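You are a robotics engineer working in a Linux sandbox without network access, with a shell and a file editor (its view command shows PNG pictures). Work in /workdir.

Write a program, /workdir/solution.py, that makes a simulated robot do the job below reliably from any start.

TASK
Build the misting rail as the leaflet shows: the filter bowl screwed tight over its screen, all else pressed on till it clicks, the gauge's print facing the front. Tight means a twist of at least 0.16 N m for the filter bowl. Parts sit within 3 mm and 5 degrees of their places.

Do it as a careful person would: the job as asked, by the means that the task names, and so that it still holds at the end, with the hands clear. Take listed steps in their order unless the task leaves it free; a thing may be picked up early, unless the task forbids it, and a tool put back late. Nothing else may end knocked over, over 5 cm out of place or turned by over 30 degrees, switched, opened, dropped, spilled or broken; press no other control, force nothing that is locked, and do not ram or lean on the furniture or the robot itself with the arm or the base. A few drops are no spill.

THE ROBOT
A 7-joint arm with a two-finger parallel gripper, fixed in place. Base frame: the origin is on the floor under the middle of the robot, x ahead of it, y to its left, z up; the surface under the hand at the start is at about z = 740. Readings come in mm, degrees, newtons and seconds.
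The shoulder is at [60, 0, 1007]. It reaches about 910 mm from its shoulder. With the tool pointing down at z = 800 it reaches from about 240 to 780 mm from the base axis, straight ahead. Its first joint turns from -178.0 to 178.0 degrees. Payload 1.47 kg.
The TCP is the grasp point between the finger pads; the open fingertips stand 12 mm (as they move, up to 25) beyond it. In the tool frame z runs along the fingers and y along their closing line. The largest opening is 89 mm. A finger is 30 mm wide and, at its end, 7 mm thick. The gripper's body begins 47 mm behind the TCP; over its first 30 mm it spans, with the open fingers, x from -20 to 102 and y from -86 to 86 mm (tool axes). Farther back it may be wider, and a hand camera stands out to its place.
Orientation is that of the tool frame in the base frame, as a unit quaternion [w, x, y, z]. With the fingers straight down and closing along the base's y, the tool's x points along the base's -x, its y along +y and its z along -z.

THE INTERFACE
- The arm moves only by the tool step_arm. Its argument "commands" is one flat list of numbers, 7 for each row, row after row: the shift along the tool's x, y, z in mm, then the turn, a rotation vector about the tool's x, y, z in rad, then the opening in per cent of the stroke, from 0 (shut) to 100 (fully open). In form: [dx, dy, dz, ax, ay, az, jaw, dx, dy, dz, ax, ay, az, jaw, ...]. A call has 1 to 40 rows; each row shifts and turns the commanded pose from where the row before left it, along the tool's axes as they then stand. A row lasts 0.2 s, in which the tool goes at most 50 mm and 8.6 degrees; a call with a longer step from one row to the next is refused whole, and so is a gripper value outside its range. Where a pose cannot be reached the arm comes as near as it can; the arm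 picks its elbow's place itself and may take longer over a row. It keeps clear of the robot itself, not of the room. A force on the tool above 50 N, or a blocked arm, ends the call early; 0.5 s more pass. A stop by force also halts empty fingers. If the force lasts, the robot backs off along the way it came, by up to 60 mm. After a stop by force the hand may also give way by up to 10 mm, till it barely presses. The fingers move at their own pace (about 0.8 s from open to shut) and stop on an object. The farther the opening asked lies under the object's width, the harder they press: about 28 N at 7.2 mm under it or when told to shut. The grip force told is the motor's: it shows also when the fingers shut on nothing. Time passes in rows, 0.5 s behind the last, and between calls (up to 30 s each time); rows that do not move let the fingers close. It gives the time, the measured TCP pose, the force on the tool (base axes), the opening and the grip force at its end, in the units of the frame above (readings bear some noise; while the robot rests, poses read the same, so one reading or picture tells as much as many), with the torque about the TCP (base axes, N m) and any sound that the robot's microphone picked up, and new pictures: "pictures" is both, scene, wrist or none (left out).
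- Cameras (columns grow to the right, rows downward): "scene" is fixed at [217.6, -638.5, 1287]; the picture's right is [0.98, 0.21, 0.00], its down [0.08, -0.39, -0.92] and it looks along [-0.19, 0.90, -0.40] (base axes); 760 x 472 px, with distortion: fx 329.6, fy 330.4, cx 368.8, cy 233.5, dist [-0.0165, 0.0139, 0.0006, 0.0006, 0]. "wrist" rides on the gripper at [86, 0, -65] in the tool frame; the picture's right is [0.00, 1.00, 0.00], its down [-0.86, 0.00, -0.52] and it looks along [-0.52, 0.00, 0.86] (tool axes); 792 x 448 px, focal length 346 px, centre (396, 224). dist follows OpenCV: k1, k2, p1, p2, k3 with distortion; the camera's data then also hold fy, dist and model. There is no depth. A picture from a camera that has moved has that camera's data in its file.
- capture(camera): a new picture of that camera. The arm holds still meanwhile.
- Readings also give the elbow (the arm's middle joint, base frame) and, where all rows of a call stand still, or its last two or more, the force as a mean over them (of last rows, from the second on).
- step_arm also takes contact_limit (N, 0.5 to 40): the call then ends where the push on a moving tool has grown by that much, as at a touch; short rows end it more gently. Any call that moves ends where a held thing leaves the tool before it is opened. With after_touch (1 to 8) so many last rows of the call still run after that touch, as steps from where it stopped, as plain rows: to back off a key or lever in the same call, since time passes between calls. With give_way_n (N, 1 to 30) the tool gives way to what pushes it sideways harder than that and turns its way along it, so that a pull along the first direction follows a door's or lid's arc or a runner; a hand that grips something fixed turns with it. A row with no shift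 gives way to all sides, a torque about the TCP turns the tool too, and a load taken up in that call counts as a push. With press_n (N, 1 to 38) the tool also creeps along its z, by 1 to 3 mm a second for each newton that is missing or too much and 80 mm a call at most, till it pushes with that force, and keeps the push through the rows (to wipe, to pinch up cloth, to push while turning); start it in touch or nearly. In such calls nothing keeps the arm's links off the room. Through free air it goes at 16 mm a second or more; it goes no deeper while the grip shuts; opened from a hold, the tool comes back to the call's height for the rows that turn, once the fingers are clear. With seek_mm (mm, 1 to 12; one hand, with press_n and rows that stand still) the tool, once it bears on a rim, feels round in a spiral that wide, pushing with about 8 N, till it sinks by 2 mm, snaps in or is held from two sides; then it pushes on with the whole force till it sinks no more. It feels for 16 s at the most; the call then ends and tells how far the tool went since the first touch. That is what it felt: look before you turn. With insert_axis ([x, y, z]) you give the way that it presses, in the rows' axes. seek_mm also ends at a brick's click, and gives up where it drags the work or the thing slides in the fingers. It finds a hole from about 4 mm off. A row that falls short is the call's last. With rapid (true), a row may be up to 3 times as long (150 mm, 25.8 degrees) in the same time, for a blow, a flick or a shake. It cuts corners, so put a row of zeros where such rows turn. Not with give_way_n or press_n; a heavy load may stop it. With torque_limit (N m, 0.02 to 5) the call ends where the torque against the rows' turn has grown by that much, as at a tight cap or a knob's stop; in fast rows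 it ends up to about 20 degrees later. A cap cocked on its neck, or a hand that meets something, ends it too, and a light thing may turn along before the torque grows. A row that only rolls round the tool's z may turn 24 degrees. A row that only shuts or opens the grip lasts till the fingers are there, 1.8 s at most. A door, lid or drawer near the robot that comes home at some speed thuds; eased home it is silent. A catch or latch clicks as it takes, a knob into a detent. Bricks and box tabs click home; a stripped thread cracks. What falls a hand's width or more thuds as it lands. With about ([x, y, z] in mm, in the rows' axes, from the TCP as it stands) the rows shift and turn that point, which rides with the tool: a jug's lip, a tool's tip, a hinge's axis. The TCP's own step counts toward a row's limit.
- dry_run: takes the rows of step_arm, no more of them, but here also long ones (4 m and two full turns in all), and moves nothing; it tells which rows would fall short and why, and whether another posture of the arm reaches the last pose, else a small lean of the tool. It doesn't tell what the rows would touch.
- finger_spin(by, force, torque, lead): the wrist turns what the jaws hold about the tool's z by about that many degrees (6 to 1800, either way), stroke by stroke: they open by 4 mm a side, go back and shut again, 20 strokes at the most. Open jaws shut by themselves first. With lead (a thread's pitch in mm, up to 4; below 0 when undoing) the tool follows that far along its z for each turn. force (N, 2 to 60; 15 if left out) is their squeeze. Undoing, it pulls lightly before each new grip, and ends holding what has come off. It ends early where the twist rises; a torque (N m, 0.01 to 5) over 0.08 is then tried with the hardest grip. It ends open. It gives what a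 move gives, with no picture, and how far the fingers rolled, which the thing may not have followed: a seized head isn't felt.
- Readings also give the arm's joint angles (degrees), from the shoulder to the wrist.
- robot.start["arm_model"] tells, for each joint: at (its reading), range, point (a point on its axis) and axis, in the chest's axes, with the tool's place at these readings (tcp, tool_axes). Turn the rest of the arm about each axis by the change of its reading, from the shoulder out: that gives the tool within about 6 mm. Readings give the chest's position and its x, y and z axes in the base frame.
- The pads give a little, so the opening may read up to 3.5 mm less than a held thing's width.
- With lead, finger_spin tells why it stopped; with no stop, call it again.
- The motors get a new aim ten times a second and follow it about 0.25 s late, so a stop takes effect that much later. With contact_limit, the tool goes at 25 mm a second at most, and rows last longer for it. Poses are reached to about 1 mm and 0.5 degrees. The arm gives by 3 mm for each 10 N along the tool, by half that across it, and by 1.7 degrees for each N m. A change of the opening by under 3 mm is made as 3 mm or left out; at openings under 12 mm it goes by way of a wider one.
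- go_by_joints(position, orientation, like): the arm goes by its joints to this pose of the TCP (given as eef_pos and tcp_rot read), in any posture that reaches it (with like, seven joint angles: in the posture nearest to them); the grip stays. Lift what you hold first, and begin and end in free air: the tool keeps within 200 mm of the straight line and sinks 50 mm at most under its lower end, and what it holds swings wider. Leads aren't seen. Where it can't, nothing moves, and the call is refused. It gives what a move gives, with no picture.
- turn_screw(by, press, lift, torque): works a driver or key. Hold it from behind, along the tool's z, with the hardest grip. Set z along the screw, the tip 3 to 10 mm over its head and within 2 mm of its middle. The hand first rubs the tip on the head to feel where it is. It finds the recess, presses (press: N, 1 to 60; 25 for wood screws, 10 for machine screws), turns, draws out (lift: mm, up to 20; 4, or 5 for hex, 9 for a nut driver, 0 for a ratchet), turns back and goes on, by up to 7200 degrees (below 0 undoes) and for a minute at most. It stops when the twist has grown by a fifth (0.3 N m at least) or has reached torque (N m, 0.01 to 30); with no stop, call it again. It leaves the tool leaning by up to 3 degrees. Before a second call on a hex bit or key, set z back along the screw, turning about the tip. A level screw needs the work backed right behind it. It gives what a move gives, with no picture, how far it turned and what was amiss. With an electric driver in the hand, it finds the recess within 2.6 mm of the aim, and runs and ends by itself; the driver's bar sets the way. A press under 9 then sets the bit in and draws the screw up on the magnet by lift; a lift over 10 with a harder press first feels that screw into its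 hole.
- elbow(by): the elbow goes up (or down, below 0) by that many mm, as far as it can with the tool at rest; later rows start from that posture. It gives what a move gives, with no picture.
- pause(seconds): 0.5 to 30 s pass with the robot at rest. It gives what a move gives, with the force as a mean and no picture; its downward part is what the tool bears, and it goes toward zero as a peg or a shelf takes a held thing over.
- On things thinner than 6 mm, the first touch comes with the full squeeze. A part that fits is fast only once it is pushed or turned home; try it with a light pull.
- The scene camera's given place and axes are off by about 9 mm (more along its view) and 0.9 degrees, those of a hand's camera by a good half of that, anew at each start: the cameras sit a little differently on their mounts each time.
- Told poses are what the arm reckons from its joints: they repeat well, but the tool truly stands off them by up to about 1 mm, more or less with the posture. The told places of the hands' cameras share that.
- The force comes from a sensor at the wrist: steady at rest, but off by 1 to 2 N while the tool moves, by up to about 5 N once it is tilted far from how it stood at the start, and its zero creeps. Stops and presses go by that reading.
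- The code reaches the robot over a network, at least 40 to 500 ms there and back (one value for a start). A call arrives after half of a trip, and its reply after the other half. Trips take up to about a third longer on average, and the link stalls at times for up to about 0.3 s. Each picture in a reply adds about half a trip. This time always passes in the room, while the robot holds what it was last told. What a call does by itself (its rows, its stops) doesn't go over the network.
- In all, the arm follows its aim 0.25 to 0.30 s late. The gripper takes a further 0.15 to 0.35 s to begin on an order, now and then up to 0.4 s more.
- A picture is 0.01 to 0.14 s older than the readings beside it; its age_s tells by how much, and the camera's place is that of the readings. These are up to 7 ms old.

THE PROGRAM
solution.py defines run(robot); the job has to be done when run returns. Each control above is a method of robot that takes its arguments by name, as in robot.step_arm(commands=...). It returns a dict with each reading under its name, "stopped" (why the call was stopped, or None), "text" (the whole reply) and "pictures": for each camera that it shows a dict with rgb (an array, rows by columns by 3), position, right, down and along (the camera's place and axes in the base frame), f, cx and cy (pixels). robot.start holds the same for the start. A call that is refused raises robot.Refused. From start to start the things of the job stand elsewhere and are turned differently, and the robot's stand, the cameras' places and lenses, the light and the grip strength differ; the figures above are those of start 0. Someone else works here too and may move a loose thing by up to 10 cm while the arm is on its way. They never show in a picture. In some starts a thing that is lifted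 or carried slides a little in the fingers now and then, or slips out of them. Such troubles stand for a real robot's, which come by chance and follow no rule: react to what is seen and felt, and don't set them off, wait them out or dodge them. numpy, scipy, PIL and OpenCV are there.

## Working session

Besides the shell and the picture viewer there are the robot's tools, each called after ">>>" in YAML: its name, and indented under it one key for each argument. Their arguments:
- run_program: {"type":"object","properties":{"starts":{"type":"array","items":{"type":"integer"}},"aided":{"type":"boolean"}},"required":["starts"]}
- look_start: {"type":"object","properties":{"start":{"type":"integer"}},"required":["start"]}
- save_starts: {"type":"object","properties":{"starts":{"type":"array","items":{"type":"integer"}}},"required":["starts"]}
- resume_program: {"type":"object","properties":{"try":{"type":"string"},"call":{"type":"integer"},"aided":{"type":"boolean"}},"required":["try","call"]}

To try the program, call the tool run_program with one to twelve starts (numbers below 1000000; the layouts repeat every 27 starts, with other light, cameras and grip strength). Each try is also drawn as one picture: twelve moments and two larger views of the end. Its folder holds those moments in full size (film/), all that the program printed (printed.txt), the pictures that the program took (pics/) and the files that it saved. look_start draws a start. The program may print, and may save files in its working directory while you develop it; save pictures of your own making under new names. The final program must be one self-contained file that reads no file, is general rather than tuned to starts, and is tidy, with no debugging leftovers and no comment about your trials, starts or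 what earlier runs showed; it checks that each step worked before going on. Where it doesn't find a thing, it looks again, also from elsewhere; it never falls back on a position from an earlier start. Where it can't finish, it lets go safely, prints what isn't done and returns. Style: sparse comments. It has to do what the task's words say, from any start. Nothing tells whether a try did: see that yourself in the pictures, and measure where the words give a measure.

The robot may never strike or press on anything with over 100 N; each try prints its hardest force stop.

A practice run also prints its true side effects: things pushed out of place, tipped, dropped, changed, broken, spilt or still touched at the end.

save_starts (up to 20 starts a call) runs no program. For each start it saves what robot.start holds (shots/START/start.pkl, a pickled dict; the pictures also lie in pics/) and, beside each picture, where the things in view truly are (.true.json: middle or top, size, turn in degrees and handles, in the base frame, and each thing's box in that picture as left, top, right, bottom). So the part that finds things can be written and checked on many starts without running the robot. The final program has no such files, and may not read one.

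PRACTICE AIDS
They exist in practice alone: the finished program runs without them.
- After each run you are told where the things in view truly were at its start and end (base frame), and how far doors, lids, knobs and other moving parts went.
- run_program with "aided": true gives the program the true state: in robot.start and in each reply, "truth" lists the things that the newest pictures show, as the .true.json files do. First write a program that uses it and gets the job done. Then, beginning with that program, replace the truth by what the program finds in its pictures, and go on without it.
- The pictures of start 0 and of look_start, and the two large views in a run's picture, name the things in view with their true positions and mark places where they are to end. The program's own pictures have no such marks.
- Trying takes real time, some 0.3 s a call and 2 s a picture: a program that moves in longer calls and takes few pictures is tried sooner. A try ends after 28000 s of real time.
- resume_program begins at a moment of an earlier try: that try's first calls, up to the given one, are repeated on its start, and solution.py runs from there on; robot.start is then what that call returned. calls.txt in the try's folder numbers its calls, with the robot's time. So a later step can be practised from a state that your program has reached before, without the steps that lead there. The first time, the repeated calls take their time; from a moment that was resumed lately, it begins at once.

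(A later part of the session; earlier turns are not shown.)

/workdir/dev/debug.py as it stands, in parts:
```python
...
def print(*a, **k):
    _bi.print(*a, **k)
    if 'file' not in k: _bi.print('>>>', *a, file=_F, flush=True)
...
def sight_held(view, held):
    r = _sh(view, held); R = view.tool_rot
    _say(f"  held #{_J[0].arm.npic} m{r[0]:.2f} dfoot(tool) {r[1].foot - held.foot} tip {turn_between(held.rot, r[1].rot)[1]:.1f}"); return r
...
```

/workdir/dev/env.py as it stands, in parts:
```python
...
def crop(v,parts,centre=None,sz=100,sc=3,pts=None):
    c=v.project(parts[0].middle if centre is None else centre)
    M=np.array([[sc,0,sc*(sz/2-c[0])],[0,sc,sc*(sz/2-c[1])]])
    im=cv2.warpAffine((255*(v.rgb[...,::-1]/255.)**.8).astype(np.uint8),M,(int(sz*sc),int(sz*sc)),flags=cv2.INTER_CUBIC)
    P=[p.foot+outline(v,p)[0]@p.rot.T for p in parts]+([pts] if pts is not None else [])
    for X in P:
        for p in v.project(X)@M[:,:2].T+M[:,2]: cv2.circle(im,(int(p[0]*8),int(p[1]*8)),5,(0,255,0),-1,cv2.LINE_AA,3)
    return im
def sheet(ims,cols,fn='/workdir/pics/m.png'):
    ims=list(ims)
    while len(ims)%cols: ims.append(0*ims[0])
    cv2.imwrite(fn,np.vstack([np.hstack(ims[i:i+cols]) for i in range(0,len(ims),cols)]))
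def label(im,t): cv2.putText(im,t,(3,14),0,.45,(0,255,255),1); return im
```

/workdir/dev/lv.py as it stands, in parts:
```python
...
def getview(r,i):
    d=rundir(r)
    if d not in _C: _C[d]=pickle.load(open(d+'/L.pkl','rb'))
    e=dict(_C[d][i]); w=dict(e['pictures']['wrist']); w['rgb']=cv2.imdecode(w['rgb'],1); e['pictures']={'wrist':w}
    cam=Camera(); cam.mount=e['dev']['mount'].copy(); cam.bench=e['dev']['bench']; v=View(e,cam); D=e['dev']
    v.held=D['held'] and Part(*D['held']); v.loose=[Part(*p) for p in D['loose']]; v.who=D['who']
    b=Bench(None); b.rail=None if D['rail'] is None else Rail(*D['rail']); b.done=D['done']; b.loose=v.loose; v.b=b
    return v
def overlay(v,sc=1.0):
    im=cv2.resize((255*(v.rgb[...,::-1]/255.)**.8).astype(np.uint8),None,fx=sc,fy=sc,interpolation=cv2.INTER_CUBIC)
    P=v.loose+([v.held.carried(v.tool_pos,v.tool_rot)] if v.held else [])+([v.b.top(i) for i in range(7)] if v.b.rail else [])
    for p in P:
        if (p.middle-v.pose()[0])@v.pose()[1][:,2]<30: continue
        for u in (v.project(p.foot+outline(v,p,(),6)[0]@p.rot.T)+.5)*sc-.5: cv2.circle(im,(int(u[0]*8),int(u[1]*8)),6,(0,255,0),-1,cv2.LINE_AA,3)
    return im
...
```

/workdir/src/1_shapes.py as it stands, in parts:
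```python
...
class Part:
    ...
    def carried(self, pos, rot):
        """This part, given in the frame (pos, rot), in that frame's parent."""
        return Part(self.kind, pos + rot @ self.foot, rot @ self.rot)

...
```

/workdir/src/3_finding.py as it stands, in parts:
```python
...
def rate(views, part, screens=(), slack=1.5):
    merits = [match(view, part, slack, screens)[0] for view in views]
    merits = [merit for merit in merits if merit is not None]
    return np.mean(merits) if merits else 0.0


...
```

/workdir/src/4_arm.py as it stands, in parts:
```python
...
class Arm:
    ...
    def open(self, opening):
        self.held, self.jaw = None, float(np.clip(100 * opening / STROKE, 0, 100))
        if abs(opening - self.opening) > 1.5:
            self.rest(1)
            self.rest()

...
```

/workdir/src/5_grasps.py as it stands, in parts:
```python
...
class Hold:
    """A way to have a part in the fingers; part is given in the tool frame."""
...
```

```bash
cd /workdir && cat runs/021_start21/log.txt | cut -c1-200 | grep -v "spin"
```

```text
[60] adopt  -> None [] 9s
[86] survey () -> None rail [622.2 326.8 269.9] mount [-0.8 -1.   5.4  0.3 -0.  -0.5] lf 1 spots 777 missing [] 17s
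[86] plan_slide (696.00) -> ([-15. -35.   0.] () .)  
[103]   shut 42.1
[119]   bear 0: moved [0.1 0.3 0. ] F [ 2.1 -0.4 -0.7] 13s
[130]   bear 0: moved [-0.1 -0.5  0. ] F [-2.   1.5  0.6] 8s
[141]   bear 0: moved [-0.3 -0.1  0.2] F [2.  0.6 0. ] 9s
[154] locate_rail () -> None [603.8 305.1 270.7] 
[154] plan (filter screen@[654.3 550.2 740. ] filter screen@[602.1 440.2 784. ] ()) -> (hold(30,w19,c1.8) . . None)  
[160] sight  -> (0.00 None) #21 
>>> Setback: the filter screen is not where it was seen.
[176] adopt  -> None [] 
[176] plan (filter screen@[577.4 549.2 740. ] filter screen@[602.1 440.2 784. ] ()) -> (hold(15,w19,c0.5) . . None)  
[183] sight  -> (0.58 filter screen@[577.3 548.8 740. ]) #25 
[191]   shut 17.6
[197]   held #26 m0.51 dfoot(tool) [ 0.9 -0.7 -0.6] tip -0.5
[197] sight_support  -> ([-0.1 -0.5  0. ] .)  
[206]   feel True left [-0.8 -0.5  3.8] F [0.3 0.  0.4]
[208]   bear 5: moved [0.9 1.  0.1] F [-1.7 -1.4  5.5] 3s
[208]   press from depth allowance 2.6
[212]   bear 9: moved [-0.2  0.  -0.1] F [-0.1 -0.7  8.8] 4s
[216]   LANDED filter screen lean 14 err x -0.0 y 0.2 z 0.7
[216]   bear 0.5: moved [0. 0. 0.] F [1.  1.  0.7] 0s
[221] plan (filter bowl@[691.  563.4 759.3]/[0.99, -0.15, 0.0] filter bowl@[602.1 440.2 777. ] ()) -> (hold(skew 150,w56,c5.0) . . filter bowl@[516.   57.  759.3]/[0.0, 1.0, 0.0])  4s
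[221] plan (long riser@[526.2 415.7 755. ] None (.)) -> (hold(0,w16,c1.9) . . long riser@[492. 132. 740.])  
[233] sight  -> (0.71 long riser@[525.8 415.6 755. ]) #27 
[244]   shut 15.7
[252]   held #28 m0.75 dfoot(tool) [ 0.5 -0.9  3. ] tip -0.0
[261]   feel True left [0.3 0.  8. ] F [-0.5  0.3  0.9]
[261]   bear 0.5: moved [0. 0. 0.] F [0.  0.2 0.7] 0s
[266] set_down  -> None long riser@[491.5 131.6 740. ] 
[266] plan (filter bowl@[691.  563.4 759.3]/[0.99, -0.15, 0.0] filter bowl@[602.1 440.2 777. ] ()) -> (hold(skew 150,w56,c5.0) . . filter bowl@[420.  255.  759.3]/[-0.0, -1.0, 0.0])  6s
[282] sight  -> (0.00 None) #29 
>>> Setback: the filter bowl is not where it was seen.
[298] adopt  -> None [] 4s
[298] plan (filter bowl@[691.2 563.4 759.3]/[0.99, -0.15, 0.0] filter bowl@[602.1 440.2 777. ] ()) -> (hold(skew 150,w56,c5.0) . . filter bowl@[420.  255.  759.3]/[-0.0, -1.0, 0.0])  6s
[315] sight  -> (0.00 None) #33 
>>> Setback: the filter bowl is not where it was seen.
[331] adopt  -> None [] 3s
[331] plan (filter bowl@[691.  563.2 759.3]/[0.99, -0.15, 0.0] filter bowl@[602.1 440.2 777. ] ()) -> (hold(skew 135,w65,c7.0) . . filter bowl@[420.  255.  759.3]/[-0.0, -1.0, 0.0])  6s
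[331] plan (long riser@[519.4 372.2 755. ] None (.)) -> (hold(0,w16,c1.9) . . long riser@[492. 204. 740.])  
[348] sight  -> (0.72 long riser@[519.1 372.6 755. ]) #37 
[358]   shut 15.7
[366]   held #38 m0.67 dfoot(tool) [-0.4 -0.3  1. ] tip -0.4
[371]   feel True left [0.5 0.1 8. ] F [-0.8 -0.1  0.5]
[371]   bear 0.5: moved [0. 0. 0.] F [-0.5 -0.1  0.5] 0s
[376] set_down  -> None long riser@[492.5 204.3 740. ] 
[376] plan (filter bowl@[691.  563.2 759.3]/[0.99, -0.15, 0.0] filter bowl@[602.1 440.2 777. ] ()) -> (hold(skew 135,w65,c7.0) . . filter bowl@[420.  255.  759.3]/[-0.0, -1.0, 0.0])  6s
[391] sight  -> (0.52 filter bowl@[691.  563.2 759.3]/[0.99, -0.15, 0.0]) #39 
[403]   shut 62.1
[421]   feel True left [0.3 0.2 8.4] F [-0.2  0.3  0.2]
[421]   bear 0.5: moved [0. 0. 0.] F [ 0.1  0.2 -0.1] 0s
[426] set_down  -> None filter bowl@[420.2 255.1 759.3]/[-0.0, -1.0, 0.0] 
[426] plan (filter bowl@[420.2 255.1 759.3]/[-0.0, -1.0, 0.0] filter bowl@[602.1 440.2 777. ] ()) -> (hold(90,w38,c0.5) . . filter bowl@[439.1 208.9 759.3]/[-0.71, 0.71, 0.0])  6s
[439] sight  -> (0.52 filter bowl@[412.6 254.8 759.3]/[0.06, -1.0, 0.0]) #40 
[439] plan (filter bowl@[412.6 254.8 759.3]/[0.06, -1.0, 0.0] filter bowl@[602.1 440.2 777. ] ()) -> (hold(90,w38,c0.5) . . filter bowl@[439.1 208.9 759.3]/[-0.71, 0.71, 0.0])  
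[443] sight  -> (0.52 filter bowl@[412.3 254.9 759.3]/[0.06, -1.0, 0.0]) #41 
[453]   shut 37.5
[463]   held #42 m0.58 dfoot(tool) [ 0.4 -0.3  1.1] tip -0.2
[472]   feel True left [0.4 0.4 8.9] F [-0.2  0.   0.3]
[472]   bear 0.5: moved [0. 0. 0.] F [ 0.3 -0.3  0.3] 0s
[477] set_down  -> None filter bowl@[439.3 208.9 759.3]/[-0.71, 0.71, 0.0] 
[477] plan (filter bowl@[439.3 208.9 759.3]/[-0.71, 0.71, 0.0] filter bowl@[602.1 440.2 777. ] ()) -> (hold(60,w38,c0.4) . . filter bowl@[420. 228. 740.])  
[482] sight  -> (0.62 filter bowl@[440.2 209.8 759.3]/[-0.71, 0.7, 0.0]) #43 
[493]   shut 37.5
[496]   REFUSED, gliding
[498]   REFUSED, gliding
[501]   REFUSED, gliding
[503]   REFUSED, gliding
[506]   REFUSED, gliding
[508]   REFUSED, gliding
[510]   REFUSED, gliding
[515]   held #44 m0.60 dfoot(tool) [-1.1  0.4 -0.1] tip -0.0
[523]   feel True left [0.1 0.2 8.8] F [-0.5 -0.6  0.8]
[523]   bear 0.5: moved [0. 0. 0.] F [ 0.3 -0.3  0.9] 0s
[528] set_down  -> None filter bowl@[420.  227.9 740. ] 
[528] plan (filter bowl@[420.  227.9 740. ] filter bowl@[602.1 440.2 777. ] ()) -> (hold(0,w38,c0.4) . . None)  
[536] sight  -> (0.53 filter bowl@[420.1 227.8 740. ]) #45 
[547]   shut 37.3
[555]   held #46 m0.61 dfoot(tool) [-0.8 -0.1  0.4] tip -0.5
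[558]   held #47 m0.58 dfoot(tool) [ 0.5 -0.   0.2] tip -0.0
[562]   held #48 m0.61 dfoot(tool) [-0.4 -0.1 -0.1] tip 0.0
[562] sight_support  -> ([-0.4 -1.4  0. ] .)  
[572]   feel True left [0.5 0.4 8.1] F [ 1.6  2.1 -0.7]
[573]   bear 5: moved [0.1 0.1 0. ] F [-1.9 -0.9  4.3] 1s
[657]    ! None the twist at the wrist rose to the torque asked for
[662] screw_tight  -> True 818.0 
[662] plan (valve wheel@[478.6 489.7 740. ] valve wheel@[602.8 385.1 776. ] ()) -> (hold(0,w32,c1.3) . . None)  
[670] sight  -> (0.63 valve wheel@[478.2 490.2 740. ]) #49 
[681]   shut 32.1
[688]   held #50 m0.49 dfoot(tool) [-0.1 -0.4 -0. ] tip 0.1
[688] sight_support  -> ([-0.3 -0.3  0. ] .)  
[698]   feel True left [0.1 0.3 4.3] F [-0.3 -0.4  0.5]
[700]   bear 5: moved [-0.1  0.1 -0.1] F [-0.2 -0.1  4.7] 3s
[700]   press from depth allowance 4.1
[703]    ! snap None
[703]   bear 30: moved [-0.6 -0.2 -1.1] F [-2.9 -1.6 11.6] 3s
[707]   LANDED valve wheel lean -1 err x -0.0 y -0.2 z 0.0
[707]   bear 0.5: moved [0. 0. 0.] F [-1.4  0.2  1.4] 0s
[725]   dial -138.5 (was -0.0)
[725] plan (pressure gauge@[492.7 562.7 740. ] pressure gauge@[603.5 330.1 776. ] ()) -> (hold(0,w40,c0.8) . . None)  
[732] sight  -> (0.70 pressure gauge@[492.5 562.3 740. ]) #53 
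[743]   shut 40.0
[751]   held #54 m0.57 dfoot(tool) [-0.2 -0.6 -0.5] tip -0.8
[751] sight_support  -> ([-0.2 -0.2  0. ] .)  
[751]   dial -89.9 (was -89.9)
[758]   feel True left [ 0.3 -0.4 14.4] F [-0.7 -0.9 -0.1]
[764]   bear 5: moved [ 0.2  0.  -9. ] F [-1.1 -1.6  4.7] 5s
[764]   press from depth allowance 4.6
[769]    ! snap None
[769]   bear 30: moved [-0.2 -0.7 -1.5] F [-2.  -1.2 17.2] 5s
[776]   LANDED pressure gauge lean 1 err x 0.6 y 0.3 z 0.1
[776]   bear 0.5: moved [0. 0. 0.] F [-1.7  0.1  1.5] 0s
[781] plan (short riser@[505.7 285.2 755. ] short riser@[604.7 238.1 776. ] ()) -> (hold(0,w16,c1.9) . . None)  
[791] sight  -> (0.66 short riser@[506.1 285.6 755. ]) #55 
[801]   shut 15.7
[806]   held #56 m0.59 dfoot(tool) [-0.   0.6  0.3] tip 0.0
[806] sight_support  -> ([ 0.2 -0.3  0. ] .)  
[815]   feel True left [ 0.6 -0.1  3.4] F [-0.3 -0.4 -0.1]
[816]   bear 5: moved [ 0.2  0.1 -0.2] F [-2.1 -1.3  4.2] 1s
[816]   press from depth allowance 4.0
[820]    ! snap None
[820]   bear 30: moved [-0.7 -0.2 -1.2] F [-1.9 -1.  14.2] 4s
[824]   LANDED short riser lean -0 err x 0.8 y 0.1 z -0.2
[824]   bear 0.5: moved [0. 0. 0.] F [2.1 0.9 0.9] 0s
[829] plan (short riser@[512.5 328.7 755. ] short riser@[605.2 196.1 776. ] ()) -> (hold(0,w16,c1.9) . . None)  
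[835] sight  -> (0.52 short riser@[512.7 329.1 755. ]) #57 
[846]   shut 15.7
[852]   held #58 m0.59 dfoot(tool) [0.2 0.  0.2] tip -0.1
[852] sight_support  -> ([ 0.3 -0.6  0. ] .)  
[860]   feel True left [ 0.2 -0.1  4.4] F [-0.3 -0.1 -0.1]
[862]   bear 5: moved [ 0.1  0.1 -0.2] F [-2.1 -0.7  4.5] 1s
[862]   press from depth allowance 4.2
[866]    ! snap None
[866]   bear 30: moved [-0.3  0.4 -1.3] F [-2.9 -0.7 15.2] 4s
[870]   LANDED short riser lean -0 err x 0.3 y -0.2 z -0.2
[870]   bear 0.5: moved [0. 0. 0.] F [1.7 1.5 0.3] 0s
[875] plan (long riser@[492.5 204.3 740. ] long riser@[604.2 280.1 776. ] ()) -> (hold(0,w16,c1.9) . . None)  
[879] sight  -> (0.78 long riser@[492.5 203.3 740. ]) #59 
[890]   shut 15.7
[897]   held #60 m0.72 dfoot(tool) [-0.8  0.5  0.7] tip 0.1
[897] sight_support  -> ([ 0.4 -0.1  0. ] .)  
[902]   feel True left [ 0.2 -0.1  3.9] F [ 0.4 -0.1  0.1]
[904]   bear 5: moved [ 0.9  0.4 -0.2] F [-0.6 -0.5  4.3] 1s
[904]   press from depth allowance 3.6
[908]    ! snap None
[908]   bear 30: moved [ 0.2  0.7 -1.2] F [-0.4 -0.  14.5] 4s
[910]   LANDED long riser lean -0 err x 0.6 y -0.0 z -0.6
[910]   bear 0.5: moved [0. 0. 0.] F [0.3 1.  0.7] 0s
[915] plan (long riser@[491.5 131.6 740. ] long riser@[605.7 154.1 776. ] ()) -> (hold(0,w16,c1.9) . . None)  
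[920] sight  -> (0.80 long riser@[490.9 131.4 740. ]) #61 
[931]   shut 15.7
[937]   held #62 m0.67 dfoot(tool) [-0.4 -0.1  0.3] tip 0.1
[937] sight_support  -> ([ 0.6 -0.4  0. ] .)  
[945]   feel True left [0.6 0.  4.4] F [ 0.1 -0.4  0.1]
[947]   bear 5: moved [ 0.  -0.3 -0.1] F [-0.5 -0.3  4.5] 1s
[947]   press from depth allowance 4.0
[951]    ! snap None
[951]   bear 30: moved [ 1.4  0.2 -1.6] F [-1.7 -0.5 15.3] 4s
[955]   LANDED long riser lean -0 err x 0.2 y -0.1 z -0.6
[955]   bear 0.5: moved [0. 0. 0.] F [1.1 0.6 1.3] 0s
[960] plan (orange nozzle@[453.3  58.9 750. ]/[-0.71, -0.71, 0.0] orange nozzle@[604.7 238.1 831. ] ()) -> (hold(75,w20,c1.1) . . None)  5s
[972] sight  -> (0.64 orange nozzle@[453.   59.5 750. ]/[-0.7, -0.72, 0.0]) #63 
[983]   shut 20.0
[985]   REFUSED, gliding
[988]   REFUSED, gliding
[990]   REFUSED, gliding
[992]   REFUSED, gliding
[994]   REFUSED, gliding
[996]   REFUSED, gliding
[998]   REFUSED, gliding
[1004]   held #64 m0.53 dfoot(tool) [-1.4 -0.6  0.3] tip -0.0
[1004] sight_support  -> ([ 0.4 -0.4  0. ] .)  
[1012]   feel True left [-0.3 -0.4  9.8] F [-0.7 -0.6 -0. ]
[1014]   bear 5: moved [ 0.1 -0.1 -1.7] F [-1.   0.5  4.8] 3s
[1014]   press from depth allowance 9.1
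[1020]    ! snap None
[1020]   bear 30: moved [-0.3  0.2 -7.3] F [-0.4 -0.5 11.6] 5s
[1024]   LANDED orange nozzle lean 74 err x -0.4 y -0.2 z -1.0
[1024]   bear 0.5: moved [0. 0. 0.] F [ 0.8 -0.3  1.3] 0s
[1029] plan (orange nozzle@[414.8 164.6 750. ]/[-0.18, -0.98, 0.0] orange nozzle@[605.2 196.1 831. ] ()) -> (hold(90,w20,c0.8) . . None)  
[1035] sight  -> (0.61 orange nozzle@[414.4 165.3 750. ]/[-0.19, -0.98, 0.0]) #65 
[1043]   shut 20.0
[1045]   REFUSED, gliding
[1048]   REFUSED, gliding
[1050]   REFUSED, gliding
[1053]   REFUSED, gliding
[1055]   REFUSED, gliding
[1058]   REFUSED, gliding
[1061]   REFUSED, gliding
[1067]   held #66 m0.50 dfoot(tool) [-1.2 -0.1  0.7] tip 0.0
[1067] sight_support  -> ([ 0.6 -0.8  0. ] .)  
[1075]   feel True left [0.6 0.6 9.8] F [-1.  -0.4  0.5]
[1077]   bear 5: moved [ 0.2  0.1 -0.8] F [0.  0.2 4.4] 1s
[1077]   press from depth allowance 9.6
[1082]    ! snap None
[1082]   bear 30: moved [-0.3  0.1 -7.4] F [ 1.7  0.3 11. ] 6s
[1086]   LANDED orange nozzle lean 89 err x -1.0 y -0.1 z -0.6
[1086]   bear 0.5: moved [0. 0. 0.] F [0.6 0.5 0.5] 0s
[1091] plan (blue nozzle@[453.2 328.9 750. ]/[-0.29, -0.96, 0.0] blue nozzle@[604.2 280.1 871. ] ()) -> (hold(75,w20,c1.1) . . None)  
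[1102] sight  -> (0.65 blue nozzle@[452.9 329.1 750. ]/[-0.29, -0.96, 0.0]) #67 
[1113]   shut 20.0
[1121]   held #68 m0.59 dfoot(tool) [-2.6 -0.1  0. ] tip 0.0
[1121] sight_support  -> ([-0.3 -0.1  0. ] .)  
[1129]   feel True left [-0.4 -0.1 11.3] F [ 0.3 -0.9  0.6]
[1132]   bear 5: moved [ 0.7 -0.4 -2.5] F [ 0.1 -0.5  5.4] 3s
[1132]   press from depth allowance 8.4
[1137]    ! snap None
[1137]   bear 30: moved [-0.1  0.  -7.2] F [-0.2 -0.6 11.5] 5s
[1140]   LANDED blue nozzle lean 74 err x -0.9 y 0.1 z -1.6
[1140]   bear 0.5: moved [0. 0. 0.] F [0.3 0.4 0.9] 0s
[1145] plan (blue nozzle@[713.  207.1 750. ]/[-0.85, 0.52, 0.0] blue nozzle@[605.7 154.1 871. ] ()) -> (hold(-90,w20,c0.8) . . None)  
[1153] sight  -> (0.70 blue nozzle@[712.8 207.2 750. ]/[-0.85, 0.52, 0.0]) #69 
[1164]   shut 20.0
[1175]   held #70 m0.34 dfoot(tool) [ 0.4  0.2 -1.9] tip 0.0
[1175] sight_support  -> ([ 221.  -570.5 -230.7] .)  
[1183]   feel False left [-3.   0.8  0.7] F [-1.  -0.4 -0.2]
[1195]   bear 5: moved [ -1.2   1.3 -16.6] F [-1.4  1.1  5.7] 12s
[1196]   bear 0: moved [-1.8  0.1  2.6] F [ 0.5  0.1 -0.1] 1s
[1203]   feel True left [ 0.5  0.1 19.5] F [-1.2 -0.5  0.9]
[1215]   bear 5: moved [-8.   1.4 -4.6] F [-1.1  0.1  4.9] 12s
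[1219]   bear 0: moved [-0.5 -1.1  1.2] F [ 0.2 -0.8  0.1] 4s
[1220]    ! None stopped in row 3: the force on the tool passed its limit at 60 N (the readings are from after the stop); the commanded pose is now the measured one
>>> Setback: stopped in row 3: the force on the tool passed its limit at 60 N (the readings are from after the stop); the commanded pose is now the measured one.
[1226]   feel False left [ 0.1  0.3 -0.4] F [-0.8 -0.3 -0.7]
>>> Setback: the blue nozzle cannot be brought to its place.
>>> Setback: the blue nozzle cannot be brought to its place.
>>> Setback: the blue nozzle cannot be brought to its place.
[1239] locate_rail () -> None [602.4 307.  270.4] 
[1241]    ! thud None
[1254] adopt  -> None ['blue nozzle'] 
[1299] adopt  -> None [] 3s
[1299] plan (blue nozzle@[569.8 -55.7 750. ]/[-0.93, -0.38, 0.0] blue nozzle@[603.6 156.  871. ] ()) -> (hold(75,w20,c1.1) . . None)  
[1311] sight  -> (0.59 blue nozzle@[569.5 -55.5 750. ]/[-0.91, -0.42, 0.0]) #89 
[1320]   shut 20.0
[1322]   REFUSED, gliding
[1325]   REFUSED, gliding
[1328]   REFUSED, gliding
[1330]   REFUSED, gliding
[1333]   REFUSED, gliding
[1336]   REFUSED, gliding
[1339]   REFUSED, gliding
[1345]   held #90 m0.54 dfoot(tool) [-2.3 -0.4  9.9] tip -0.1
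[1345] sight_support  -> ([ 0.4 -0.4  0. ] .)  
[1354]   feel True left [0.1 0.1 9.6] F [-0.8 -0.2  0. ]
[1355]   bear 5: moved [ 0.2  0.  -0.1] F [-1.5 -0.2  4.7] 1s
[1355]   press from depth allowance 10.0
[1364]   bear 30: moved [  3.4 -11.7 -16.9] F [ 6.1 -6.9 10.1] 9s
[1368]   LANDED blue nozzle lean 49 err x 10.0 y -1.1 z -8.9
[1368]   bear 0.5: moved [0. 0. 0.] F [ 1.  -2.2  0.2] 0s
[1376]   shut 0.0
[1389] press_on_top  -> False  
>>> Setback: the blue nozzle did not go home.
[1403] locate_rail () -> None [602.6 307.  270.4] 
[1403] plan (blue nozzle@[604.  155.6 871. ] blue nozzle@[603.8 156.  871. ] ()) -> (hold(0,w20,c0.7) . . None)  
[1412] sight  -> (0.00 None) #93 
>>> Setback: the blue nozzle is not where it was seen.
[1431] adopt  -> None [] 
[1431] plan (blue nozzle@[527.4 137.  750. ]/[-0.66, -0.75, 0.0] blue nozzle@[603.8 156.  871. ] ()) -> (hold(75,w20,c1.1) . . None)  
[1445] sight  -> (0.65 blue nozzle@[527.6 137.3 750. ]/[-0.66, -0.75, 0.0]) #97 
[1456]   shut 19.7
[1460]   REFUSED, gliding
[1462]   REFUSED, gliding
[1465]   REFUSED, gliding
[1467]   REFUSED, gliding
[1470]   REFUSED, gliding
[1472]   REFUSED, gliding
[1475]   REFUSED, gliding
[1480]   held #98 m0.61 dfoot(tool) [-1.2 -0.2  0.2] tip 0.0
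[1480] sight_support  -> ([0. 0. 0.] .)  
[1488]   feel True left [ 0.2  0.5 10.4] F [-1.2 -0.3  0.1]
[1490]   bear 5: moved [ 0.2 -0.3 -0.7] F [-0.8  0.2  4.2] 1s
[1490]   press from depth allowance 9.8
[1495]    ! snap None
[1495]   bear 30: moved [ 0.   0.3 -7.6] F [ 0.3 -0.  10.7] 5s
[1498]   LANDED blue nozzle lean 75 err x -0.4 y -0.3 z -0.7
[1498]   bear 0.5: moved [0. 0. 0.] F [0.7 0.5 0.1] 0s
>>> The misting rail is built.
[1505] END done 12 cpu 101
```

```bash
cd /workdir && cat > /tmp/q7.py <<'EOF'
exec(open('/workdir/dev/lv.py').read().split("if __name__")[0])
ims=[]
for r,i in (('021_start35',20),('021_start21',90),('021_start21',98),('021_start21',70)):
    v=getview(r,i); m,h=sight_held(v,v.held); a=v.held.carried(v.tool_pos,v.tool_rot); b=h.carried(v.tool_pos,v.tool_rot)
    print(r,i,m,rate([v],a),h.foot-v.held.foot,Hold(v.held,0).lean,Hold(h,0).lean)
    ims+=[label(crop(v,[],a.middle,140,2.8),f'{r} {i}'),crop(v,[a],a.middle,140,2.8),crop(v,[b],a.middle,140,2.8)]
sheet(ims[0::3]+ims[1::3]+ims[2::3],4)
sheet([label(overlay(getview('021_start21',i),.9),str(i)) for i in (29,39,21,70)],2,'/workdir/pics/n.png')
EOF
python /tmp/q7.py
```

```text
021_start35 20 0.49495618772839167 0.41437426327289734 [-4.88  0.7   4.41] 0.029572929596572928 2.162329482091796
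021_start21 90 0.537837528337913 0.4171269022771426 [-2.35 -0.37  9.92] 74.87249771136597 49.27380831344757
021_start21 98 0.6098452068541282 0.5806845306931119 [-1.24 -0.22  0.24] 74.98188782314504 74.53920820466841
021_start21 70 0.3365099603197506 0.26242717195936044 [ 0.37  0.22 -1.92] -90.23774987218924 -94.06919797223856
```

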